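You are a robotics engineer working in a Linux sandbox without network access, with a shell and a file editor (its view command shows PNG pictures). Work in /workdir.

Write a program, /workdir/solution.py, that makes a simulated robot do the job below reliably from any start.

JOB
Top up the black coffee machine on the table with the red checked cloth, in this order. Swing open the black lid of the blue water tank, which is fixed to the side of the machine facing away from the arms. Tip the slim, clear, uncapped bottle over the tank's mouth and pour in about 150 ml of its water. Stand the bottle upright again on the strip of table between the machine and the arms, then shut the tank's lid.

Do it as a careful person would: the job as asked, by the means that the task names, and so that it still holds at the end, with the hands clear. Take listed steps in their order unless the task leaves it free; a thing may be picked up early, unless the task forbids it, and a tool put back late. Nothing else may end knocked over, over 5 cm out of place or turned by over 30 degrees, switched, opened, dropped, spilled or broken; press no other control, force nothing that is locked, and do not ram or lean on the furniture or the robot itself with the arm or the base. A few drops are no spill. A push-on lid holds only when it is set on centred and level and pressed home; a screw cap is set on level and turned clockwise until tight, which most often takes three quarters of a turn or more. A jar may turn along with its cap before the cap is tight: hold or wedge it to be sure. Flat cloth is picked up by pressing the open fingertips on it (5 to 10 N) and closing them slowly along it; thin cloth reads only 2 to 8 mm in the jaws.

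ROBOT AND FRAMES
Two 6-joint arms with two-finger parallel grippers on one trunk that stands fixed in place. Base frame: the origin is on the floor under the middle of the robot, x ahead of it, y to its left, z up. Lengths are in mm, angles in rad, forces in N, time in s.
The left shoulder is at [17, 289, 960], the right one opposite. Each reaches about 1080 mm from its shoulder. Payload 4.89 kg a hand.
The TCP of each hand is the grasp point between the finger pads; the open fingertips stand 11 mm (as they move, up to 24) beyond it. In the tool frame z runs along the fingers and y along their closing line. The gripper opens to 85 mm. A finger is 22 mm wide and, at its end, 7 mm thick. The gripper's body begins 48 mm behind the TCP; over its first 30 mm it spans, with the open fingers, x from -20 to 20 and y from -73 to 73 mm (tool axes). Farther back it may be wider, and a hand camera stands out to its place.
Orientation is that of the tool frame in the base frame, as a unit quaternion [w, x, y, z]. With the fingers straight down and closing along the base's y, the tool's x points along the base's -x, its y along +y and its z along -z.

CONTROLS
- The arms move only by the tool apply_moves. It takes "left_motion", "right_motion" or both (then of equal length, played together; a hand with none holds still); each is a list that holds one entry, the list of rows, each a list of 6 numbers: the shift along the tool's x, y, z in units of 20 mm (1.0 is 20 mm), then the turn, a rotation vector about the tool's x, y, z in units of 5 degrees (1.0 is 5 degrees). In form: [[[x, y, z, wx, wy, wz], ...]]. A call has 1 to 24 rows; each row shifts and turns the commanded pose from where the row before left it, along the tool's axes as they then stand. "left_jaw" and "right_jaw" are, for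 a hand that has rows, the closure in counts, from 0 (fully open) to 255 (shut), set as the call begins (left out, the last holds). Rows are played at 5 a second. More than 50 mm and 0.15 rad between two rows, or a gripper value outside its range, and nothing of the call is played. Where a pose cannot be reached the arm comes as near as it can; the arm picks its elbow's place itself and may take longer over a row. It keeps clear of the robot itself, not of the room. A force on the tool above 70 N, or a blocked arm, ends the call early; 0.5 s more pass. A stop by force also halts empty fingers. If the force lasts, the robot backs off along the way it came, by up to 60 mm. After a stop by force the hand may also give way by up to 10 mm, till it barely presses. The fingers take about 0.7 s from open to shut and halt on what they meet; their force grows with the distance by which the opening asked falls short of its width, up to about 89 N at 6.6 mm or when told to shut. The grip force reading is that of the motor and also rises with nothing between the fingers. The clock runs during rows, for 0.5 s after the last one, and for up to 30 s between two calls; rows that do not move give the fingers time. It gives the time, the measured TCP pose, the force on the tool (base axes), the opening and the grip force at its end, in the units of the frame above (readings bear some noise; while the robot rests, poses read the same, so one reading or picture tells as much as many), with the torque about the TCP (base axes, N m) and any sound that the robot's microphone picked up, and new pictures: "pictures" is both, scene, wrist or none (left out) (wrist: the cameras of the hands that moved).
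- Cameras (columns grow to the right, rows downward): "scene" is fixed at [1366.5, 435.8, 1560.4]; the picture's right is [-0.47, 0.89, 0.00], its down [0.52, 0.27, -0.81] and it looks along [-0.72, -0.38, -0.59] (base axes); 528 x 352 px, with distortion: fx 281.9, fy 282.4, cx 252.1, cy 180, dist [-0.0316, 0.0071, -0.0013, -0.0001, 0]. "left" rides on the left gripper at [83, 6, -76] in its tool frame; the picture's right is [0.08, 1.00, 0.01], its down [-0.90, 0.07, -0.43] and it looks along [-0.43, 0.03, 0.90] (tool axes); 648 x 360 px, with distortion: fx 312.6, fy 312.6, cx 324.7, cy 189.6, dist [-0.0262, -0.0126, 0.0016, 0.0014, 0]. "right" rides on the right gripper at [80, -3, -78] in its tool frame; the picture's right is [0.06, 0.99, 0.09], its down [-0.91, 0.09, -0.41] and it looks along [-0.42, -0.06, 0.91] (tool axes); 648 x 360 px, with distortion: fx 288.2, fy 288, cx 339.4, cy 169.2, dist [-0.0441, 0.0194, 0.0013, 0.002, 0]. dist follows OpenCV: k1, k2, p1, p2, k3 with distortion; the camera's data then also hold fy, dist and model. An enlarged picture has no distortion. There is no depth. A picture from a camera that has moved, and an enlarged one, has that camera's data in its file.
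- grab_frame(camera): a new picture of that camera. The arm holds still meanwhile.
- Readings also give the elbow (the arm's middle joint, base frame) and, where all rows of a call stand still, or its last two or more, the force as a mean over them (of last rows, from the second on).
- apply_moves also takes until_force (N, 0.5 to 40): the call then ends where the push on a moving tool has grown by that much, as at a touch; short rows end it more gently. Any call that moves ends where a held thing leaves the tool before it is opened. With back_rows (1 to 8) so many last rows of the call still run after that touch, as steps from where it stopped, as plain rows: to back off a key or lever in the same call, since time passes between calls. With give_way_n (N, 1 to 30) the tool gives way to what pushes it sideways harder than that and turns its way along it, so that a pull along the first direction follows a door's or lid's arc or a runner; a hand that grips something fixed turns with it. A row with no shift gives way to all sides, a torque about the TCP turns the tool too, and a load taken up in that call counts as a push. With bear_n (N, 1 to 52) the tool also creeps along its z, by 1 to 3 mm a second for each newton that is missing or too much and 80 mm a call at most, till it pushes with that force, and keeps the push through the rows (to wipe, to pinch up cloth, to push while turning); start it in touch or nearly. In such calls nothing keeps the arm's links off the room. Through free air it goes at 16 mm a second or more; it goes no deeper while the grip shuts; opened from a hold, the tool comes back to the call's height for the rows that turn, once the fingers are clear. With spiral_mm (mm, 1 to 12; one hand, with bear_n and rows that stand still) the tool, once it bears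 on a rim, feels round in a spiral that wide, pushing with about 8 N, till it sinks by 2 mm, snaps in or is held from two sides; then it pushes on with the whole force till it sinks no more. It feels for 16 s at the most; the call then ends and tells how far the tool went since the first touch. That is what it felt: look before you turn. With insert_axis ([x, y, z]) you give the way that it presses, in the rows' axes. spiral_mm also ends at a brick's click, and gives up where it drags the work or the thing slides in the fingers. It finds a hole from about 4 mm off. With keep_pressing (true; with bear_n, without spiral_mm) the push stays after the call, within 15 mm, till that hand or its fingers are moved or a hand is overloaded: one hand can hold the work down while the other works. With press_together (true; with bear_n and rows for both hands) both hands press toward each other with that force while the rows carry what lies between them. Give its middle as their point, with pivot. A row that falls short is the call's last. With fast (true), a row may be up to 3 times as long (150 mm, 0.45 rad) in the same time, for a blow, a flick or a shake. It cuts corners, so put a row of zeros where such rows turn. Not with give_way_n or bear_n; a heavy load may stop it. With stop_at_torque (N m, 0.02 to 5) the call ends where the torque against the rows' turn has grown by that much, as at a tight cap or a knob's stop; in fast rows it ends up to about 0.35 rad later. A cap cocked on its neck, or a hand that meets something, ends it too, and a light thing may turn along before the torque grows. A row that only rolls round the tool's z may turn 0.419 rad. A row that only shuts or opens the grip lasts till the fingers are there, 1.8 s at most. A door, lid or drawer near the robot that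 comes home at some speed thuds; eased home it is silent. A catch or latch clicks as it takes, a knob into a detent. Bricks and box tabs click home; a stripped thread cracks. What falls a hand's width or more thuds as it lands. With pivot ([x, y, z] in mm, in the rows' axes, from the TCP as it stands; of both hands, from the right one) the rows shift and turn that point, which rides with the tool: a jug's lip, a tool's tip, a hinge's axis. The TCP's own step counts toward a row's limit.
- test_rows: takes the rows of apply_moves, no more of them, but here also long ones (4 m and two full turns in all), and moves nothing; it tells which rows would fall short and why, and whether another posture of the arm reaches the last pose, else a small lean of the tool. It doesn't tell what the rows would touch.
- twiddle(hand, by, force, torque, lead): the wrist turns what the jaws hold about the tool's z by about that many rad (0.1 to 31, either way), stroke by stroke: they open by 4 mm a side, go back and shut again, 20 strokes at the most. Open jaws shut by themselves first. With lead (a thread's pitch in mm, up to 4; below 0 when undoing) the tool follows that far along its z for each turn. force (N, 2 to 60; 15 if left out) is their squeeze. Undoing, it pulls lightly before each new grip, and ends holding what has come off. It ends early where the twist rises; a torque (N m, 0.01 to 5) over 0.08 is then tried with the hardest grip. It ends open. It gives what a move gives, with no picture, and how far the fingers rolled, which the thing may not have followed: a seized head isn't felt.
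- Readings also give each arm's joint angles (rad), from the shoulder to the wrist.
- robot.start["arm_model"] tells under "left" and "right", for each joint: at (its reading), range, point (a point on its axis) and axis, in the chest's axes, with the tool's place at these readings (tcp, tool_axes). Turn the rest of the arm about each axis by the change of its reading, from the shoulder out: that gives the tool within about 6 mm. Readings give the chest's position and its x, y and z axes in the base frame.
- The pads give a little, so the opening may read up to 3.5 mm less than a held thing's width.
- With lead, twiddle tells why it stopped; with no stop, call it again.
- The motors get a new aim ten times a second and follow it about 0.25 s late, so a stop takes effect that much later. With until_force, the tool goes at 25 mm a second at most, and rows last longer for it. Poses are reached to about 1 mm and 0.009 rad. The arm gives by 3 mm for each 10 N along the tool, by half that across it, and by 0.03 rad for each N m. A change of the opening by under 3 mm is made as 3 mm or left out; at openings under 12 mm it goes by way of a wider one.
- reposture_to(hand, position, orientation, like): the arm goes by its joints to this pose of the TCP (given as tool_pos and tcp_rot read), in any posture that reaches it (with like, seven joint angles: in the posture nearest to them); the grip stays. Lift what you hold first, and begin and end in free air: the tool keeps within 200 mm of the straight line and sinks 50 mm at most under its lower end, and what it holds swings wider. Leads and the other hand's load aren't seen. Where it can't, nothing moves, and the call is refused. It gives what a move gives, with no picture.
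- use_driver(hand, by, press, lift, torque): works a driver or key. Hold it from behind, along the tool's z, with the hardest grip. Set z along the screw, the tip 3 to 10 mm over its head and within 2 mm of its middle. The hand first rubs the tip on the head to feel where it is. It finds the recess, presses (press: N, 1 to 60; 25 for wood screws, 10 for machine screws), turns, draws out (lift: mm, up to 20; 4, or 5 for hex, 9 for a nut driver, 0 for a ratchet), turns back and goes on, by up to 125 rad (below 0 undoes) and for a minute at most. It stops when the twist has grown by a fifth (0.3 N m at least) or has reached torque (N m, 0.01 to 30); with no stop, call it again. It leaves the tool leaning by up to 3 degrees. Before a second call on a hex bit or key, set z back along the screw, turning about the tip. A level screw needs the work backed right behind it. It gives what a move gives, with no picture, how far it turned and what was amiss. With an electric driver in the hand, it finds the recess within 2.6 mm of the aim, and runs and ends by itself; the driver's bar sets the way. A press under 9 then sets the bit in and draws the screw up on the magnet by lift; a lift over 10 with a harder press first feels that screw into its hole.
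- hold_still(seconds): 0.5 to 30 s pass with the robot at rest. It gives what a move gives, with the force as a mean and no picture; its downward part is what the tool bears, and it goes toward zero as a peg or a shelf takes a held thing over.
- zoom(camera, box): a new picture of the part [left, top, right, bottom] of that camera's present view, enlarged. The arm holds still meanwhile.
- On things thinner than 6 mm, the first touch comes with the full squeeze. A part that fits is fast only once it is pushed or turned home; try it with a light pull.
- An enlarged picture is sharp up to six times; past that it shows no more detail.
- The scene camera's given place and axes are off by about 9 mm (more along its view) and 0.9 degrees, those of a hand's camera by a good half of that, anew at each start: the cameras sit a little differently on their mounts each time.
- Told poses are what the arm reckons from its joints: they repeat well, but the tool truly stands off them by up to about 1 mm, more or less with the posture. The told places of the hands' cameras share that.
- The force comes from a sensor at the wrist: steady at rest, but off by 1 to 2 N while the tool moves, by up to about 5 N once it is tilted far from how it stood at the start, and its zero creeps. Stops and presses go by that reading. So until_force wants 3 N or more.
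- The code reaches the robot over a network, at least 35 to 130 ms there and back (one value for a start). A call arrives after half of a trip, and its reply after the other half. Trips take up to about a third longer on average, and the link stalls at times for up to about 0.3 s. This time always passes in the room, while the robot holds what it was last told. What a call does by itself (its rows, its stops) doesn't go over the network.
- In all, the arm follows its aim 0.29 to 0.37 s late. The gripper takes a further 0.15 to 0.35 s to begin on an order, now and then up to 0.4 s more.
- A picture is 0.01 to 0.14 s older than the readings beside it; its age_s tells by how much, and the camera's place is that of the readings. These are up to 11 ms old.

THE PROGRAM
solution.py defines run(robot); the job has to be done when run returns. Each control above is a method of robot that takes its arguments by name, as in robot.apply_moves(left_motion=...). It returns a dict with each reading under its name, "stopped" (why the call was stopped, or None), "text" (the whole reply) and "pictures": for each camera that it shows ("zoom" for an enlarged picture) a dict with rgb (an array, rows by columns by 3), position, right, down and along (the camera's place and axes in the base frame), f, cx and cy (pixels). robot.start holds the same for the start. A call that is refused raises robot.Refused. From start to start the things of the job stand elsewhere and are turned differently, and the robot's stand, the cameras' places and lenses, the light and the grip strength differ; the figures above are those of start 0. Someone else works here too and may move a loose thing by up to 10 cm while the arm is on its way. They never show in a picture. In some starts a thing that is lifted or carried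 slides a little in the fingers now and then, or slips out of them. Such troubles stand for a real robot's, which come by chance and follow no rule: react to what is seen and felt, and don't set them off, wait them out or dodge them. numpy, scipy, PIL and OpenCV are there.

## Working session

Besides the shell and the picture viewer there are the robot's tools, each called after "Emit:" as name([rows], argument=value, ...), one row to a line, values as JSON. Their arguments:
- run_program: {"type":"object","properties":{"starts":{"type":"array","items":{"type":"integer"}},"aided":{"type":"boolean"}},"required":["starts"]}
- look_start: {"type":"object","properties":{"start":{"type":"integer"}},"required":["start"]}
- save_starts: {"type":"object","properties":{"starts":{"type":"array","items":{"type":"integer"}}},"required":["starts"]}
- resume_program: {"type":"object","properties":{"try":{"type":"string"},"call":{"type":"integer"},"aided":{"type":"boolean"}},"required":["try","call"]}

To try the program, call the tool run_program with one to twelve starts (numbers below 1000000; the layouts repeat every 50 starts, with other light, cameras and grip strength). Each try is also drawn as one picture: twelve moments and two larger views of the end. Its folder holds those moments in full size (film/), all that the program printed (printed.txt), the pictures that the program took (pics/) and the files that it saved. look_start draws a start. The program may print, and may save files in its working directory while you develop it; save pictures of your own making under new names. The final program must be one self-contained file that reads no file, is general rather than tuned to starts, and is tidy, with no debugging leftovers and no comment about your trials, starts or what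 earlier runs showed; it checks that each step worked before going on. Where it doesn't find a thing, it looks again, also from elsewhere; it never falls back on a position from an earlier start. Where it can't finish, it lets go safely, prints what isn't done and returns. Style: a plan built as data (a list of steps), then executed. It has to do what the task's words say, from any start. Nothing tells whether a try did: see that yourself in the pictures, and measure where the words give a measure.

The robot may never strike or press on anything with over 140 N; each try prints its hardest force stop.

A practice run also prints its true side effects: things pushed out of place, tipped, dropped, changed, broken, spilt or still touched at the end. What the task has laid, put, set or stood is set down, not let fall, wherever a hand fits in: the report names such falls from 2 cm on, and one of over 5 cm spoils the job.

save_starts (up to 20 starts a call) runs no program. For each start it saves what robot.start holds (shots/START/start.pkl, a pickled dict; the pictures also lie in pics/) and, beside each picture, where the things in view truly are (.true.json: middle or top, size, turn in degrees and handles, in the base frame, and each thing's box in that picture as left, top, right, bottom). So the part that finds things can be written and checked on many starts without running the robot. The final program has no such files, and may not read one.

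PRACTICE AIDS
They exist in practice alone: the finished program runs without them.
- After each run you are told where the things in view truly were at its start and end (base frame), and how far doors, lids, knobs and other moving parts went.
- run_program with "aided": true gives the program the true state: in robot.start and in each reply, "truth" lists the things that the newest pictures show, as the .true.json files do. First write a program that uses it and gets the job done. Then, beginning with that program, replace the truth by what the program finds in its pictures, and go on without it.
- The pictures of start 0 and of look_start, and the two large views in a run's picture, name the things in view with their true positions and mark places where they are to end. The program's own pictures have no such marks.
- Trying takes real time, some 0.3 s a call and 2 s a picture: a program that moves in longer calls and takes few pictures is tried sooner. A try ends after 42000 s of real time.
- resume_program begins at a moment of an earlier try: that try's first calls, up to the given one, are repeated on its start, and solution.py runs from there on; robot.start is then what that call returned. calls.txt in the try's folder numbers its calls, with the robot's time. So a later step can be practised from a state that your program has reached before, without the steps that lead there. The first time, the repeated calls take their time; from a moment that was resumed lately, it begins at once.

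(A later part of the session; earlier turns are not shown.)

Emit:
run_program(starts=[314,328,420,425,401,413,422,426,416,411,405,423], aided=true)

```text
start 314: the program ran to its end; ended at 434 s after 301 calls; force stops 0; side effects: none; picture: runs/025_start314/film.png
truly, at the start (base frame, mm): water tank lid middle [941.0, 234.0, 1070.0], turned to 6.4 degrees (shut 0.0, open 80.0); soda bottle middle [676.0, -158.0, 821.0], turned 165.0 degrees; coffee machine water tank middle [941.0, 229.0, 926.0], turned -93.0 degrees; coffee table top [884.0, -139.0, 723.0], turned 177.0 degrees
truly, at the end (base frame, mm): water tank lid middle [941.0, 234.0, 1064.0], turned to 0.0 degrees (shut 0.0, open 80.0); soda bottle middle [698.0, -131.0, 821.0], turned 172.0 degrees; coffee machine water tank middle [941.0, 229.0, 926.0], turned -93.0 degrees; coffee table top [884.0, -139.0, 723.0], turned 177.0 degrees
truly, parts that move: water tank lid turns from 0 (shut) to 80 (open) degrees: 6.4 at the start, 0 to 80 on the way, 0 at the end; capsule flap turns from 0 (shut) to 85 (open) degrees: -0 at the start, -0 to -0 on the way, -0 at the end; small coffee button slides from 0 (shut) to 4 (open) mm: -0 at the start, -0 to -0 on the way, -0 at the end; large coffee button slides from 0 (shut) to 4 (open) mm: -0 at the start, -0 to -0 on the way, -0 at the end; hot water button slides from 0 (shut) to 4 (open) mm: -0 at the start, -0 to -0 on the way, -0 at the end; coffee machine power switch turns from 0 (shut) to 90 (open) degrees: 90 at the start, 90 to 90 on the way, 90 at the end; used capsule drawer slides from 0 (shut) to 100 (open) mm: 0 at the start, 0 to 0 on the way, 0 at the end
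Poured 153 ml.
The job is done.

start 328: the program ran to its end; ended at 471 s after 328 calls; force stops 0; side effects: none; picture: runs/025_start328/film.png
truly, at the start (base frame, mm): water tank lid middle [925.0, 184.0, 1068.0], turned to -0.0 degrees (shut 0.0, open 80.0); soda bottle middle [725.0, -146.0, 825.0], turned -32.0 degrees; coffee machine water tank middle [924.0, 179.0, 930.0], turned -95.0 degrees; coffee table top [854.0, -186.0, 727.0], turned 175.0 degrees
truly, at the end (base frame, mm): water tank lid middle [925.0, 184.0, 1068.0], turned to -0.0 degrees (shut 0.0, open 80.0); soda bottle middle [711.0, -175.0, 825.0], turned -37.0 degrees; coffee machine water tank middle [924.0, 179.0, 930.0], turned -95.0 degrees; coffee table top [854.0, -186.0, 727.0], turned 175.0 degrees
truly, parts that move: water tank lid turns from 0 (shut) to 80 (open) degrees: -0 at the start, -0 to 80 on the way, -0 at the end; capsule flap turns from 0 (shut) to 85 (open) degrees: -0 at the start, -0 to -0 on the way, -0 at the end; small coffee button slides from 0 (shut) to 4 (open) mm: -0 at the start, -0 to -0 on the way, -0 at the end; large coffee button slides from 0 (shut) to 4 (open) mm: -0 at the start, -0 to -0 on the way, -0 at the end; hot water button slides from 0 (shut) to 4 (open) mm: -0 at the start, -0 to -0 on the way, -0 at the end; coffee machine power switch turns from 0 (shut) to 90 (open) degrees: 90 at the start, 90 to 90 on the way, 90 at the end; used capsule drawer slides from 0 (shut) to 100 (open) mm: 0 at the start, 0 to 0 on the way, 0 at the end
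Poured 151 ml.
The job is done.

start 420: the program ran to its end; ended at 442 s after 306 calls; force stops 0; side effects: none; picture: runs/025_start420/film.png
truly, at the start (base frame, mm): water tank lid middle [871.0, 127.0, 1069.0], turned to 12.1 degrees (shut 0.0, open 80.0); soda bottle middle [708.0, -198.0, 813.0], turned -85.0 degrees; coffee machine water tank middle [871.0, 122.0, 919.0], turned -93.0 degrees; coffee table top [813.0, -246.0, 716.0], turned 177.0 degrees; capsule flap middle [704.0, -14.0, 1025.0], turned to -0.0 degrees (shut 0.0, open 85.0); paper cup middle [793.0, 11.0, 1231.0], turned 140.0 degrees; paper cup middle [787.0, -94.0, 1127.0], turned 140.0 degrees; paper cup middle [793.0, 11.0, 1196.0], turned 140.0 degrees; paper cup middle [793.0, 11.0, 1162.0], turned 140.0 degrees
truly, at the end (base frame, mm): water tank lid middle [871.0, 127.0, 1057.0], turned to 0.0 degrees (shut 0.0, open 80.0); soda bottle middle [674.0, -240.0, 813.0], turned -109.0 degrees; coffee machine water tank middle [871.0, 122.0, 919.0], turned -93.0 degrees; coffee table top [813.0, -246.0, 716.0], turned 177.0 degrees
truly, parts that move: water tank lid turns from 0 (shut) to 80 (open) degrees: 12.1 at the start, 0 to 80 on the way, 0 at the end; capsule flap turns from 0 (shut) to 85 (open) degrees: -0 at the start, -0 to -0 on the way, -0 at the end; small coffee button slides from 0 (shut) to 4 (open) mm: -0 at the start, -0 to -0 on the way, -0 at the end; large coffee button slides from 0 (shut) to 4 (open) mm: -0 at the start, -0 to -0 on the way, -0 at the end; hot water button slides from 0 (shut) to 4 (open) mm: -0 at the start, -0 to -0 on the way, -0 at the end; used capsule drawer slides from 0 (shut) to 100 (open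) mm: 0 at the start, 0 to 0 on the way, 0 at the end; coffee machine power switch turns from 0 (shut) to 90 (open) degrees: 90 at the start, 90 to 90 on the way, 90 at the end
Poured 151 ml.
The job is done.

start 425: the program ran to its end; ended at 533 s after 355 calls; force stops 0; side effects: none; picture: runs/025_start425/film.png
truly, at the start (base frame, mm): water tank lid middle [657.0, -130.0, 1072.0], turned to 12.3 degrees (shut 0.0, open 80.0); soda bottle middle [586.0, 256.0, 816.0], turned 39.0 degrees; coffee machine water tank middle [654.0, -126.0, 922.0], turned 131.0 degrees; coffee table top [437.0, 176.0, 719.0], turned 41.0 degrees; wooden stirrer middle [473.0, 29.0, 1152.0], turned -138.0 degrees; sugar sachet middle [477.0, 35.0, 1148.0], turned -135.0 degrees; sugar sachet middle [475.0, 33.0, 1142.0], turned -139.0 degrees; wooden stirrer middle [481.0, 20.0, 1152.0], turned -138.0 degrees; sugar sachet middle [469.0, 27.0, 1136.0], turned -137.0 degrees; sugar sachet middle [472.0, 30.0, 1130.0], turned -135.0 degrees; wooden stirrer middle [489.0, 11.0, 1152.0], turned -139.0 degrees; sugar sachet middle [474.0, 32.0, 1124.0], turned -135.0 degrees; sugar sachet middle [468.0, 26.0, 1118.0], turned -138.0 degrees; wooden stirrer middle [497.0, 2.0, 1152.0], turned -138.0 degrees; sugar sachet middle [492.0, -5.0, 1148.0], turned -142.0 degrees; sugar sachet middle [464.0, 23.0, 1112.0], turned -138.0 degrees
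truly, at the end (base frame, mm): water tank lid middle [657.0, -129.0, 1059.0], turned to -0.0 degrees (shut 0.0, open 80.0); soda bottle middle [297.0, 56.0, 816.0], turned 22.0 degrees; coffee machine water tank middle [654.0, -126.0, 922.0], turned 131.0 degrees; coffee table top [437.0, 176.0, 719.0], turned 41.0 degrees
truly, parts that move: water tank lid turns from 0 (shut) to 80 (open) degrees: 12.3 at the start, -0 to 80 on the way, -0 at the end; small coffee button slides from 0 (shut) to 4 (open) mm: -0 at the start, -0 to -0 on the way, -0 at the end; capsule flap turns from 0 (shut) to 85 (open) degrees: -0 at the start, -0 to -0 on the way, -0 at the end; large coffee button slides from 0 (shut) to 4 (open) mm: -0 at the start, -0 to -0 on the way, -0 at the end; hot water button slides from 0 (shut) to 4 (open) mm: -0 at the start, -0 to -0 on the way, -0 at the end; coffee machine power switch turns from 0 (shut) to 90 (open) degrees: 90 at the start, 90 to 90 on the way, 90 at the end; used capsule drawer slides from 0 (shut) to 100 (open) mm: 0 at the start, 0 to 0 on the way, 0 at the end
Poured 152 ml.
The job is done.

start 401: the program ran to its end; ended at 576 s after 362 calls; force stops 0; side effects: none; picture: runs/025_start401/film.png
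truly, at the start (base frame, mm): water tank lid middle [784.0, 11.0, 1083.0], turned to 14.6 degrees (shut 0.0, open 80.0); soda bottle middle [690.0, 454.0, 825.0], turned 23.0 degrees; coffee machine water tank middle [781.0, 15.0, 931.0], turned 129.0 degrees; coffee table top [579.0, 327.0, 728.0], turned 39.0 degrees; wooden stirrer middle [608.0, 178.0, 1161.0], turned -141.0 degrees; sugar sachet middle [612.0, 184.0, 1156.0], turned -138.0 degrees; sugar sachet middle [604.0, 177.0, 1144.0], turned -140.0 degrees; sugar sachet middle [610.0, 182.0, 1150.0], turned -142.0 degrees; sugar sachet middle [607.0, 179.0, 1138.0], turned -138.0 degrees; wooden stirrer middle [616.0, 169.0, 1161.0], turned -141.0 degrees; sugar sachet middle [609.0, 181.0, 1133.0], turned -138.0 degrees; sugar sachet middle [602.0, 176.0, 1127.0], turned -141.0 degrees; sugar sachet middle [598.0, 172.0, 1121.0], turned -141.0 degrees; wooden stirrer middle [623.0, 159.0, 1161.0], turned -141.0 degrees; sugar sachet middle [610.0, 182.0, 1115.0], turned -143.0 degrees; sugar sachet middle [603.0, 176.0, 1103.0], turned -144.0 degrees
truly, at the end (base frame, mm): water tank lid middle [784.0, 11.0, 1068.0], turned to -0.0 degrees (shut 0.0, open 80.0); soda bottle middle [627.0, 371.0, 825.0], turned -146.0 degrees; coffee machine water tank middle [781.0, 15.0, 931.0], turned 129.0 degrees; sugar sachet middle [612.0, 184.0, 1156.0], turned -138.0 degrees; wooden stirrer middle [608.0, 178.0, 1161.0], turned -141.0 degrees; wooden stirrer middle [616.0, 169.0, 1161.0], turned -141.0 degrees
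truly, parts that move: water tank lid turns from 0 (shut) to 80 (open) degrees: 14.6 at the start, -0 to 80 on the way, -0 at the end; coffee machine power switch turns from 0 (shut) to 90 (open) degrees: 90 at the start, 90 to 90 on the way, 90 at the end; small coffee button slides from 0 (shut) to 4 (open) mm: -0 at the start, -0 to -0 on the way, -0 at the end; large coffee button slides from 0 (shut) to 4 (open) mm: -0 at the start, -0 to -0 on the way, -0 at the end; hot water button slides from 0 (shut) to 4 (open) mm: -0 at the start, -0 to -0 on the way, -0 at the end; capsule flap turns from 0 (shut) to 85 (open) degrees: -0 at the start, -0 to -0 on the way, -0 at the end; used capsule drawer slides from 0 (shut) to 100 (open) mm: 0 at the start, 0 to 0 on the way, 0 at the end
Poured 152 ml.
The job is done.

start 413: the program ran to its end; ended at 664 s after 440 calls; force stops 0; side effects: none; picture: runs/025_start413/film.png
truly, at the start (base frame, mm): water tank lid middle [801.0, -169.0, 1054.0], turned to -0.0 degrees (shut 0.0, open 80.0); soda bottle middle [795.0, 285.0, 811.0], turned 88.0 degrees; coffee machine water tank middle [798.0, -164.0, 916.0], turned 120.0 degrees; coffee table top [644.0, 174.0, 713.0], turned 30.0 degrees; wooden stirrer middle [652.0, 23.0, 1146.0], turned -150.0 degrees; sugar sachet middle [647.0, 22.0, 1130.0], turned -148.0 degrees; sugar sachet middle [657.0, 28.0, 1142.0], turned -147.0 degrees; sugar sachet middle [654.0, 26.0, 1136.0], turned -151.0 degrees; sugar sachet middle [650.0, 24.0, 1124.0], turned -146.0 degrees; wooden stirrer middle [658.0, 12.0, 1146.0], turned -150.0 degrees; sugar sachet middle [641.0, 18.0, 1106.0], turned -150.0 degrees; sugar sachet middle [646.0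, 21.0, 1112.0], turned -149.0 degrees; sugar sachet middle [652.0, 25.0, 1118.0], turned -146.0 degrees; wooden stirrer middle [664.0, 2.0, 1146.0], turned -150.0 degrees; sugar sachet middle [654.0, 26.0, 1100.0], turned -152.0 degrees; sugar sachet middle [646.0, 22.0, 1088.0], turned -152.0 degrees
truly, at the end (base frame, mm): water tank lid middle [801.0, -169.0, 1054.0], turned to 0.0 degrees (shut 0.0, open 80.0); soda bottle middle [705.0, 205.0, 811.0], turned -45.0 degrees; coffee machine water tank middle [798.0, -164.0, 916.0], turned 120.0 degrees
truly, parts that move: water tank lid turns from 0 (shut) to 80 (open) degrees: -0 at the start, -0 to 80 on the way, 0 at the end; coffee machine power switch turns from 0 (shut) to 90 (open) degrees: 90 at the start, 90 to 90 on the way, 90 at the end; hot water button slides from 0 (shut) to 4 (open) mm: -0 at the start, -0 to -0 on the way, -0 at the end; large coffee button slides from 0 (shut) to 4 (open) mm: -0 at the start, -0 to -0 on the way, -0 at the end; small coffee button slides from 0 (shut) to 4 (open) mm: -0 at the start, -0 to -0 on the way, -0 at the end; used capsule drawer slides from 0 (shut) to 100 (open) mm: 0 at the start, 0 to 0 on the way, 0 at the end; capsule flap turns from 0 (shut) to 85 (open) degrees: -0 at the start, -0 to -0 on the way, -0 at the end
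Could not pour 150 ml into the tank: the bottle has slid in the hand.
Could not pour 150 ml into the tank: the bottle sits badly in the hand.
Poured 150 ml.
The job is done.

start 422: the program ran to its end; ended at 452 s after 310 calls; force stops 0; side effects: none; picture: runs/025_start422/film.png
truly, at the start (base frame, mm): water tank lid middle [690.0, -161.0, 1070.0], turned to 15.3 degrees (shut 0.0, open 80.0); soda bottle middle [421.0, 109.0, 811.0], turned -107.0 degrees; coffee machine water tank middle [685.0, -160.0, 917.0], turned 167.0 degrees; coffee table top [333.0, -39.0, 714.0], turned 77.0 degrees; paper cup middle [487.0, -39.0, 1125.0], turned 40.0 degrees; sugar sachet middle [483.0, -155.0, 1142.0], turned -106.0 degrees; wooden stirrer middle [483.0, -146.0, 1147.0], turned -103.0 degrees; wooden stirrer middle [472.0, -143.0, 1147.0], turned -103.0 degrees; sugar sachet middle [448.0, -131.0, 1142.0], turned -100.0 degrees; wooden stirrer middle [460.0, -141.0, 1147.0], turned -103.0 degrees; wooden stirrer middle [448.0, -138.0, 1147.0], turned -103.0 degrees; paper cup middle [589.0, -63.0, 1228.0], turned 40.0 degrees; sugar sachet middle [485.0, -150.0, 1130.0], turned -99.0 degrees; paper cup middle [576.0, -139.0, 1228.0], turned 40.0 degrees; sugar sachet middle [447.0, -134.0, 1136.0], turned -104.0 degrees; sugar sachet middle [445.0, -142.0, 1130.0], turned -101.0 degrees
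truly, at the end (base frame, mm): water tank lid middle [690.0, -161.0, 1054.0], turned to -0.0 degrees (shut 0.0, open 80.0); soda bottle middle [352.0, 54.0, 811.0], turned -118.0 degrees; coffee machine water tank middle [685.0, -160.0, 917.0], turned 167.0 degrees; coffee table top [333.0, -39.0, 714.0], turned 77.0 degrees; wooden stirrer middle [483.0, -146.0, 1147.0], turned -103.0 degrees; wooden stirrer middle [472.0, -143.0, 1147.0], turned -103.0 degrees; wooden stirrer middle [460.0, -141.0, 1147.0], turned -103.0 degrees; wooden stirrer middle [448.0, -138.0, 1147.0], turned -103.0 degrees; sugar sachet middle [485.0, -150.0, 1130.0], turned -99.0 degrees; sugar sachet middle [445.0, -142.0, 1130.0], turned -101.0 degrees; sugar sachet middle [444.0, -149.0, 1107.0], turned -103.0 degrees; sugar sachet middle [448.0, -131.0, 1142.0], turned -100.0 degrees; paper cup middle [576.0, -139.0, 1228.0], turned 40.0 degrees; sugar sachet middle [487.0, -140.0, 1136.0], turned -107.0 degrees; sugar sachet middle [483.0, -157.0, 1101.0], turned -104.0 degrees; sugar sachet middle [445.0, -143.0, 1113.0], turned -103.0 degrees
truly, parts that move: water tank lid turns from 0 (shut) to 80 (open) degrees: 15.3 at the start, -0 to 80 on the way, -0 at the end; capsule flap turns from 0 (shut) to 85 (open) degrees: -0 at the start, -0 to -0 on the way, -0 at the end; small coffee button slides from 0 (shut) to 4 (open) mm: -0 at the start, -0 to -0 on the way, -0 at the end; large coffee button slides from 0 (shut) to 4 (open) mm: -0 at the start, -0 to -0 on the way, -0 at the end; hot water button slides from 0 (shut) to 4 (open) mm: -0 at the start, -0 to -0 on the way, -0 at the end; coffee machine power switch turns from 0 (shut) to 90 (open) degrees: 90 at the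 start, 90 to 90 on the way, 90 at the end; used capsule drawer slides from 0 (shut) to 100 (open) mm: 0 at the start, 0 to 0 on the way, 0 at the end
Poured 148 ml.
The job is done.

start 426: the program ran to its end; ended at 427 s after 298 calls; force stops 0; side effects: none; picture: runs/025_start426/film.png
truly, at the start (base frame, mm): water tank lid middle [689.0, -18.0, 1076.0], turned to 7.5 degrees (shut 0.0, open 80.0); soda bottle middle [397.0, 206.0, 826.0], turned 12.0 degrees; coffee machine water tank middle [684.0, -17.0, 931.0], turned 173.0 degrees; coffee table top [321.0, 66.0, 728.0], turned 83.0 degrees; wooden stirrer middle [437.0, -21.0, 1161.0], turned -104.0 degrees; wooden stirrer middle [449.0, -24.0, 1161.0], turned -105.0 degrees; sugar sachet middle [437.0, -14.0, 1157.0], turned -101.0 degrees; wooden stirrer middle [461.0, -27.0, 1161.0], turned -105.0 degrees; sugar sachet middle [437.0, -17.0, 1151.0], turned -106.0 degrees; sugar sachet middle [434.0, -25.0, 1145.0], turned -103.0 degrees; sugar sachet middle [472.0, -39.0, 1157.0], turned -108.0 degrees; wooden stirrer middle [472.0, -30.0, 1161.0], turned -104.0 degrees; sugar sachet middle [435.0, -21.0, 1139.0], turned -101.0 degrees; sugar sachet middle [436.0, -19.0, 1133.0], turned -101.0 degrees; sugar sachet middle [476.0, -24.0, 1151.0], turned -108.0 degrees; sugar sachet middle [434.0, -26.0, 1127.0], turned -104.0 degrees
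truly, at the end (base frame, mm): water tank lid middle [689.0, -18.0, 1069.0], turned to 0.0 degrees (shut 0.0, open 80.0); soda bottle middle [334.0, 203.0, 826.0], turned -17.0 degrees; coffee machine water tank middle [684.0, -17.0, 931.0], turned 173.0 degrees; coffee table top [321.0, 66.0, 728.0], turned 83.0 degrees
truly, parts that move: water tank lid turns from 0 (shut) to 80 (open) degrees: 7.5 at the start, 0 to 80 on the way, 0 at the end; coffee machine power switch turns from 0 (shut) to 90 (open) degrees: 90 at the start, 90 to 90 on the way, 90 at the end; capsule flap turns from 0 (shut) to 85 (open) degrees: -0 at the start, -0 to -0 on the way, -0 at the end; small coffee button slides from 0 (shut) to 4 (open) mm: -0 at the start, -0 to -0 on the way, -0 at the end; large coffee button slides from 0 (shut) to 4 (open) mm: -0 at the start, -0 to -0 on the way, -0 at the end; hot water button slides from 0 (shut) to 4 (open) mm: -0 at the start, -0 to -0 on the way, -0 at the end; used capsule drawer slides from 0 (shut) to 100 (open) mm: 0 at the start, 0 to 0 on the way, 0 at the end
Poured 152 ml.
The job is done.

start 416: the program ran to its end; ended at 432 s after 313 calls; force stops 0; side effects: none; picture: runs/025_start416/film.png
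truly, at the start (base frame, mm): water tank lid middle [743.0, -90.0, 1081.0], turned to 13.0 degrees (shut 0.0, open 80.0); soda bottle middle [415.0, 118.0, 825.0], turned -51.0 degrees; coffee machine water tank middle [738.0, -90.0, 931.0], turned 178.0 degrees; coffee table top [369.0, -41.0, 728.0], turned 88.0 degrees; wooden stirrer middle [502.0, -115.0, 1161.0], turned -92.0 degrees; sugar sachet middle [500.0, -108.0, 1156.0], turned -89.0 degrees; sugar sachet middle [500.0, -111.0, 1150.0], turned -93.0 degrees; sugar sachet middle [500.0, -119.0, 1144.0], turned -90.0 degrees; wooden stirrer middle [514.0, -115.0, 1161.0], turned -92.0 degrees; sugar sachet middle [500.0, -115.0, 1138.0], turned -88.0 degrees; wooden stirrer middle [526.0, -116.0, 1161.0], turned -92.0 degrees; sugar sachet middle [500.0, -113.0, 1133.0], turned -89.0 degrees; sugar sachet middle [500.0, -121.0, 1127.0], turned -91.0 degrees; sugar sachet middle [499.0, -127.0, 1121.0], turned -92.0 degrees; wooden stirrer middle [538.0, -116.0, 1161.0], turned -92.0 degrees; sugar sachet middle [539.0, -125.0, 1156.0], turned -95.0 degrees
truly, at the end (base frame, mm): water tank lid middle [743.0, -90.0, 1068.0], turned to -0.0 degrees (shut 0.0, open 80.0); soda bottle middle [376.0, 123.0, 825.0], turned -52.0 degrees; coffee machine water tank middle [738.0, -90.0, 931.0], turned 178.0 degrees; coffee table top [369.0, -41.0, 728.0], turned 88.0 degrees
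truly, parts that move: water tank lid turns from 0 (shut) to 80 (open) degrees: 13 at the start, -0 to 80 on the way, -0 at the end; capsule flap turns from 0 (shut) to 85 (open) degrees: -0 at the start, -0 to -0 on the way, -0 at the end; small coffee button slides from 0 (shut) to 4 (open) mm: -0 at the start, -0 to -0 on the way, -0 at the end; large coffee button slides from 0 (shut) to 4 (open) mm: -0 at the start, -0 to -0 on the way, -0 at the end; hot water button slides from 0 (shut) to 4 (open) mm: -0 at the start, -0 to -0 on the way, -0 at the end; used capsule drawer slides from 0 (shut) to 100 (open) mm: 0 at the start, 0 to 0 on the way, 0 at the end; coffee machine power switch turns from 0 (shut) to 90 (open) degrees: 90 at the start, 90 to 90 on the way, 90 at the end
Could not pour 150 ml into the tank: the water in the bottle does not show clearly.
Poured 154 ml.
The job is done.

start 411: the program ran to its end; ended at 439 s after 295 calls; force stops 0; side effects: none; picture: runs/025_start411/film.png
truly, at the start (base frame, mm): water tank lid middle [768.0, -76.0, 1068.0], turned to 8.3 degrees (shut 0.0, open 80.0); soda bottle middle [440.0, 131.0, 817.0], turned 124.0 degrees; coffee machine water tank middle [763.0, -76.0, 922.0], turned 175.0 degrees; coffee table top [398.0, -4.0, 719.0], turned 85.0 degrees; wooden stirrer middle [526.0, -87.0, 1152.0], turned -95.0 degrees; sugar sachet middle [524.0, -80.0, 1148.0], turned -92.0 degrees; sugar sachet middle [524.0, -82.0, 1142.0], turned -96.0 degrees; sugar sachet middle [523.0, -91.0, 1136.0], turned -94.0 degrees; wooden stirrer middle [538.0, -88.0, 1152.0], turned -95.0 degrees; sugar sachet middle [524.0, -87.0, 1130.0], turned -92.0 degrees; paper cup middle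 [550.0, 17.0, 1130.0], turned 48.0 degrees; wooden stirrer middle [550.0, -89.0, 1152.0], turned -95.0 degrees; sugar sachet middle [524.0, -84.0, 1124.0], turned -92.0 degrees; sugar sachet middle [523.0, -92.0, 1118.0], turned -95.0 degrees; sugar sachet middle [523.0, -98.0, 1112.0], turned -95.0 degrees; wooden stirrer middle [561.0, -90.0, 1152.0], turned -95.0 degrees
truly, at the end (base frame, mm): water tank lid middle [768.0, -76.0, 1060.0], turned to -0.0 degrees (shut 0.0, open 80.0); soda bottle middle [409.0, 135.0, 817.0], turned 121.0 degrees; coffee machine water tank middle [763.0, -76.0, 922.0], turned 175.0 degrees; coffee table top [398.0, -4.0, 719.0], turned 85.0 degrees
truly, parts that move: water tank lid turns from 0 (shut) to 80 (open) degrees: 8.3 at the start, -0 to 80 on the way, -0 at the end; small coffee button slides from 0 (shut) to 4 (open) mm: -0 at the start, -0 to -0 on the way, -0 at the end; capsule flap turns from 0 (shut) to 85 (open) degrees: -0 at the start, -0 to -0 on the way, -0 at the end; large coffee button slides from 0 (shut) to 4 (open) mm: -0 at the start, -0 to -0 on the way, -0 at the end; hot water button slides from 0 (shut) to 4 (open) mm: -0 at the start, -0 to -0 on the way, -0 at the end; used capsule drawer slides from 0 (shut) to 100 (open) mm: 0 at the start, 0 to 0 on the way, 0 at the end; coffee machine power switch turns from 0 (shut) to 90 (open) degrees: 90 at the start, 90 to 90 on the way, 90 at the end
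Poured 150 ml.
The job is done.

start 405: the program ran to its end; ended at 421 s after 289 calls; force stops 0; side effects: none; picture: runs/025_start405/film.png
truly, at the start (base frame, mm): water tank lid middle [639.0, -121.0, 1059.0], turned to -0.0 degrees (shut 0.0, open 80.0); soda bottle middle [302.0, 188.0, 816.0], turned -94.0 degrees; coffee machine water tank middle [634.0, -120.0, 921.0], turned 171.0 degrees; coffee table top [274.0, -25.0, 718.0], turned 81.0 degrees; wooden stirrer middle [396.0, -116.0, 1151.0], turned -99.0 degrees; wooden stirrer middle [408.0, -118.0, 1151.0], turned -99.0 degrees; sugar sachet middle [395.0, -109.0, 1147.0], turned -96.0 degrees; wooden stirrer middle [420.0, -120.0, 1151.0], turned -99.0 degrees; sugar sachet middle [395.0, -111.0, 1141.0], turned -100.0 degrees; sugar sachet middle [394.0, -120.0, 1135.0], turned -97.0 degrees; wooden stirrer middle [432.0, -121.0, 1151.0], turned -99.0 degrees; sugar sachet middle [433.0, -130.0, 1147.0], turned -102.0 degrees; sugar sachet middle [394.0, -116.0, 1129.0], turned -95.0 degrees; sugar sachet middle [435.0, -115.0, 1141.0], turned -103.0 degrees; sugar sachet middle [395.0, -113.0, 1123.0], turned -96.0 degrees; sugar sachet middle [393.0, -121.0, 1117.0], turned -98.0 degrees
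truly, at the end (base frame, mm): water tank lid middle [639.0, -121.0, 1059.0], turned to 0.0 degrees (shut 0.0, open 80.0); soda bottle middle [309.0, 169.0, 816.0], turned -89.0 degrees; coffee machine water tank middle [634.0, -120.0, 921.0], turned 171.0 degrees; coffee table top [274.0, -25.0, 718.0], turned 81.0 degrees; wooden stirrer middle [432.0, -121.0, 1151.0], turned -99.0 degrees; wooden stirrer middle [420.0, -120.0, 1151.0], turned -99.0 degrees; wooden stirrer middle [408.0, -118.0, 1151.0], turned -99.0 degrees; wooden stirrer middle [396.0, -116.0, 1151.0], turned -99.0 degrees; paper cup middle [524.0, -108.0, 1233.0], turned 44.0 degrees; sugar sachet middle [435.0, -115.0, 1141.0], turned -103.0 degrees
truly, parts that move: water tank lid turns from 0 (shut) to 80 (open) degrees: -0 at the start, -0 to 80 on the way, 0 at the end; capsule flap turns from 0 (shut) to 85 (open) degrees: -0 at the start, -0 to -0 on the way, -0 at the end; small coffee button slides from 0 (shut) to 4 (open) mm: -0 at the start, -0 to -0 on the way, -0 at the end; large coffee button slides from 0 (shut) to 4 (open) mm: -0 at the start, -0 to -0 on the way, -0 at the end; hot water button slides from 0 (shut) to 4 (open) mm: -0 at the start, -0 to -0 on the way, -0 at the end; coffee machine power switch turns from 0 (shut) to 90 (open) degrees: 90 at the start, 90 to 90 on the way, 90 at the end; used capsule drawer slides from 0 (shut) to 100 (open) mm: 0 at the start, 0 to 0 on the way, 0 at the end
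Poured 151 ml.
The job is done.

start 423: the program ran to its end; ended at 444 s after 298 calls; force stops 0; side effects: none; picture: runs/025_start423/film.png
truly, at the start (base frame, mm): water tank lid middle [684.0, -34.0, 1060.0], turned to -0.0 degrees (shut 0.0, open 80.0); soda bottle middle [357.0, 184.0, 817.0], turned -52.0 degrees; coffee machine water tank middle [678.0, -33.0, 923.0], turned 173.0 degrees; coffee table top [316.0, 51.0, 720.0], turned 83.0 degrees; wooden stirrer middle [441.0, -35.0, 1152.0], turned -97.0 degrees; wooden stirrer middle [453.0, -37.0, 1152.0], turned -97.0 degrees; sugar sachet middle [440.0, -28.0, 1148.0], turned -94.0 degrees; sugar sachet middle [440.0, -31.0, 1142.0], turned -98.0 degrees; sugar sachet middle [439.0, -39.0, 1136.0], turned -96.0 degrees; wooden stirrer middle [465.0, -39.0, 1152.0], turned -97.0 degrees; sugar sachet middle [478.0, -49.0, 1148.0], turned -101.0 degrees; wooden stirrer middle [477.0, -40.0, 1152.0], turned -97.0 degrees; sugar sachet middle [439.0, -36.0, 1130.0], turned -94.0 degrees; paper cup middle [470.0, 67.0, 1131.0], turned 46.0 degrees; sugar sachet middle [439.0, -33.0, 1124.0], turned -94.0 degrees; sugar sachet middle [438.0, -41.0, 1118.0], turned -97.0 degrees
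truly, at the end (base frame, mm): water tank lid middle [684.0, -34.0, 1060.0], turned to 0.0 degrees (shut 0.0, open 80.0); soda bottle middle [338.0, 200.0, 817.0], turned -52.0 degrees; coffee machine water tank middle [678.0, -33.0, 923.0], turned 173.0 degrees; coffee table top [316.0, 51.0, 720.0], turned 83.0 degrees
truly, parts that move: water tank lid turns from 0 (shut) to 80 (open) degrees: -0 at the start, -0 to 80 on the way, 0 at the end; capsule flap turns from 0 (shut) to 85 (open) degrees: -0 at the start, -0 to -0 on the way, -0 at the end; small coffee button slides from 0 (shut) to 4 (open) mm: -0 at the start, -0 to -0 on the way, -0 at the end; large coffee button slides from 0 (shut) to 4 (open) mm: -0 at the start, -0 to -0 on the way, -0 at the end; hot water button slides from 0 (shut) to 4 (open) mm: -0 at the start, -0 to -0 on the way, -0 at the end; coffee machine power switch turns from 0 (shut) to 90 (open) degrees: 90 at the start, 90 to 90 on the way, 90 at the end; used capsule drawer slides from 0 (shut) to 100 (open) mm: 0 at the start, 0 to 0 on the way, 0 at the end
Poured 153 ml.
The job is done.
```

```bash
cd /workdir/dev && cat v_stand.py; cd ../runs; for d in 025_*; do echo == $d; grep -E "WATER" $d/log.txt; done
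```

```text
from t_gauge import *
ims=[]
for s in sys.argv[1:]:
    d='../runs/'+s;m,mo=pickle.load(open(d+'/cal.pk','rb'))
    F=sorted(glob.glob(d+'/0*bottle*.pkl'));F=F[:4]+F[-1:]
    for f in F:
        r=pickle.load(open(f,'rb'));v=View(r['camera'],r['picture'],mo);P=Room(m).standing(true_spot(r,m));e=carry(np.linalg.inv(P),v.pose[:3,3]);b=np.arctan2(e[1],e[0])
        a,z=np.meshgrid(np.linspace(-44,44,300),np.linspace(125,-5,440));x=np.sqrt(np.maximum(36.2**2-a**2,0))
        im=np.nan_to_num(sample(v.rgb,v.pixels(carry(P@turn(2,b),np.stack([x,a,z],-1)))))[...,::-1].copy();im=((im-np.percentile(im,2))/(np.percentile(im,98)-np.percentile(im,2))*255).clip(0,255).astype(np.uint8)
        L=np.arange(0,130,.1);V=water_volume(0,L)
        for k in range(50,351,50):y=int((125-np.interp(k,V,L))/130*440);cv2.line(im,(145,y),(155,y),(0,255,0));cv2.putText(im,str(k),(158,y+3),0,.35,(0,255,0))
        cv2.putText(im,'%s d%.0f z%.0f'%(s[-3:],np.hypot(*e[:2]),e[2]),(2,14),0,.5,(0,255,255));ims.append(im)
tile(ims,5,'/tmp/a.png')
== 025_start314
WATER [221. 222.] [0.1  0.08] left 221.0 poured 0.0 tilt 0.0 extra 0.0
WATER [150. 160.] [0.19 0.09] left 154.0 poured 68.0 tilt 92.3 extra 0.0
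WATER [89. 95.] [0.12 0.09] left 92.0 poured 130.0 tilt 96.4 extra -0.5
WATER [66. 72.] [0.11 0.08] left 69.0 poured 153.0 tilt 99.2 extra -0.6
== 025_start328
WATER [226. 237.] [0.13 0.05] left 229.0 poured 0.0 tilt 0.0 extra 0.0
WATER [152. 166.] [0.13 0.1 ] left 159.0 poured 71.0 tilt 91.8 extra 0.0
WATER [ 92. 101.] [0.15 0.14] left 97.0 poured 132.0 tilt 96.1 extra -0.7
WATER [73. 83.] [0.12 0.16] left 78.0 poured 151.0 tilt 98.3 extra -0.8
== 025_start401
WATER [280. 344.] [0.1  0.18] left 275.0 poured 0.0 tilt 0.0 extra 0.0
WATER [221. 340.] [0.09 0.16] left 217.0 poured 58.0 tilt 89.4 extra 0.0
WATER [161. 151.] [0.2  0.22] left 157.0 poured 118.0 tilt 92.5 extra 0.1
WATER [122. 127.] [0.2  0.23] left 123.0 poured 152.0 tilt 94.6 extra 0.1
== 025_start405
WATER [184. 210.] [0.15 0.18] left 199.0 poured 0.0 tilt 0.0 extra 0.0
WATER [113. 127.] [0.12 0.17] left 120.0 poured 80.0 tilt 93.5 extra 0.0
WATER [61. 77.] [0.08 0.14] left 69.0 poured 131.0 tilt 98.6 extra -1.3
WATER [49. 55.] [0.   0.12] left 50.0 poured 151.0 tilt 101.3 extra -0.9
== 025_start411
WATER [213. 237.] [0.16 0.31] left 228.0 poured 0.0 tilt 0.0 extra 0.0
WATER [148. 161.] [0.15 0.27] left 153.0 poured 75.0 tilt 91.9 extra 0.0
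WATER [91. 98.] [0.1  0.17] left 93.0 poured 136.0 tilt 96.3 extra -1.0
WATER [79. 84.] [0.1  0.15] left 79.0 poured 150.0 tilt 98.2 extra -1.1
== 025_start413
WATER [214. 227.] [0.13 0.13] left 223.0 poured 0.0 tilt 0.0 extra 0.0
WATER [235. 248.] [0.12 0.1 ] left 233.0 poured 0.0 tilt 0.0 extra 0.0
WATER [177. 182.] [0.16 0.04] left 179.0 poured 55.0 tilt 91.6 extra 0.0
WATER [114. 122.] [0.14 0.04] left 118.0 poured 116.0 tilt 94.8 extra 0.4
WATER [82. 85.] [0.18 0.03] left 84.0 poured 150.0 tilt 97.5 extra 0.3
== 025_start416
WATER [250. 242.] [0.22 0.16] left 247.0 poured 0.0 tilt 0.0 extra 0.0
WATER [164. 159.] [0.19 0.16] left 162.0 poured 85.0 tilt 90.8 extra 0.0
WATER [ 96. 124.] [0.06 0.11] left 105.0 poured 142.0 tilt 95.4 extra -1.6
WATER [ 98. 113.] [0.09 0.34] left 110.0 poured 137.0 tilt 95.4 extra -1.6
WATER [ 88. 104.] [0.1 0.3] left 97.0 poured 154.0 tilt 96.7 extra -1.6
== 025_start420
WATER [226. 226.] [0.1  0.19] left 228.0 poured 0.0 tilt 0.0 extra 0.0
WATER [150. 140.] [0.19 0.18] left 148.0 poured 80.0 tilt 91.9 extra 0.0
WATER [92. 91.] [0.15 0.14] left 91.0 poured 137.0 tilt 96.5 extra -1.3
WATER [79. 64.] [0.14 0.13] left 77.0 poured 151.0 tilt 98.1 extra -1.5
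== 025_start422
WATER [246. 261.] [0.17 0.2 ] left 255.0 poured 0.0 tilt 0.0 extra 0.0
WATER [188. 205.] [0.16 0.2 ] left 195.0 poured 60.0 tilt 90.3 extra 0.0
WATER [126. 147.] [0.14 0.18] left 135.0 poured 120.0 tilt 93.8 extra 0.0
WATER [ 97. 121.] [0.12 0.15] left 108.0 poured 148.0 tilt 96.3 extra 0.0
== 025_start423
WATER [171. 235.] [0.08 0.2 ] left 231.0 poured 0.0 tilt 0.0 extra 0.0
WATER [100. 170.] [0.05 0.21] left 166.0 poured 65.0 tilt 91.7 extra 0.0
WATER [ 97. 104.] [0.04 0.13] left 101.0 poured 130.0 tilt 95.6 extra -0.3
WATER [76. 80.] [0.04 0.13] left 78.0 poured 153.0 tilt 98.4 extra -0.7
== 025_start425
WATER [224. 225.] [0.14 0.21] left 223.0 poured 0.0 tilt 0.0 extra 0.0
WATER [147. 147.] [0.16 0.19] left 147.0 poured 76.0 tilt 92.1 extra 0.0
WATER [89. 88.] [0.13 0.2 ] left 89.0 poured 134.0 tilt 96.7 extra -1.1
WATER [71. 74.] [0.12 0.16] left 71.0 poured 152.0 tilt 99.1 extra -1.1
== 025_start426
WATER [224. 234.] [0.15 0.16] left 229.0 poured 0.0 tilt 0.0 extra 0.0
WATER [148. 168.] [0.14 0.15] left 159.0 poured 69.0 tilt 91.8 extra 0.0
WATER [ 89. 116.] [0.12 0.09] left 99.0 poured 129.0 tilt 96.1 extra -0.7
WATER [66. 85.] [0.1  0.08] left 76.0 poured 152.0 tilt 98.7 extra -0.7
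```

```bash
cd /workdir/dev && export OMP_NUM_THREADS=1 OPENBLAS_NUM_THREADS=1 && python v_stand.py 025_start314 025_start328 025_start401 && cp /tmp/a.png /tmp/a1.png && python v_stand.py 025_start423 025_start405 025_start416 && cp /tmp/a.png /tmp/a2.png; cat g2.py
```

```text
from lib import *
import os,re
def data(d):
    f=f'../runs/{d}/g2.pk'
    if os.path.exists(f):return pickle.load(open(f,'rb'))
    R,m,mo=calibrated(d);V=lambda r:View(r['camera'],r['picture'],mo);out=[];G=[];grip=None
    for r in R:
        if r['tag'] in('find_bottle','sees_bottle'):out.append(('S',water_match(V(r),Room(m).standing(true_spot(r,m)+RNG.normal(size=2)*1.5))))
        if r['tag']=='gauge':
            G.append((V(r),tool_of(r,r['hand'])))
            if len(G)==6:
                me,grip,P=see_grip(Room(m),r['hand'],G,r['grip0'] if grip is None else grip)
                out.append(('G',np.array([water_match(v,p,place_balls(t,hand_balls(HELD_WIDTH))) for (v,t),p in zip(G,P)]),me));G=[]
    pickle.dump(out,open(f,'wb'));return out
def pk(w,lo=0):
    s=ndimage.gaussian_filter1d(w,5)-(VOLUMES<lo)-(VOLUMES>350);return '%3.0f(%2.0f)'%(VOLUMES[s.argmax()],100*s.max())
if __name__=='__main__':
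  for d in sys.argv[1:]:
    d=d.split('runs/')[-1];M=Measure();o=[];D=data(d);n=sum(x[0]=='G' for x in D);k=0;splash=[True]*n
    if os.path.exists(f'../runs/{d}/log.txt'):
        t=re.findall(r'poured \S+ tilt (\S+)',open(f'../runs/{d}/log.txt').read());splash=[a!=b for a,b in zip(t,t[1:])]+[True]
    if d=='017_start110':splash[0]=False
    for x in D:
        if x[0]=='S':M.preview(x[1]);continue
        if k==0:o.append('S'+pk(np.mean(M.previews,0),120))
        try:M.read(*x[1].reshape(3,2,-1).mean(0));ok=''
        except Failed:ok='!!'
        E=np.array(M.evidence);b=np.argmax(E.max(2).sum(0)-.001*np.abs(np.arange(-18,19)));l=E[-1,b]
        o.append('%3.0f m%2.0f%s'%(M.left,100*(l.max()-l[np.abs(VOLUMES-M.left)>30].max()),ok));res='b%3d =%3.0f'%(b-18,M.poured)
        if splash[k]:M.next_splash()
        k+=1
    print(d[-3:],res,'me%.2f'%min(x[2] for x in D if x[0]=='G'),' | '.join(o),'S'+pk(np.mean(M.previews,0),50) if M.previews else '',flush=True)
```

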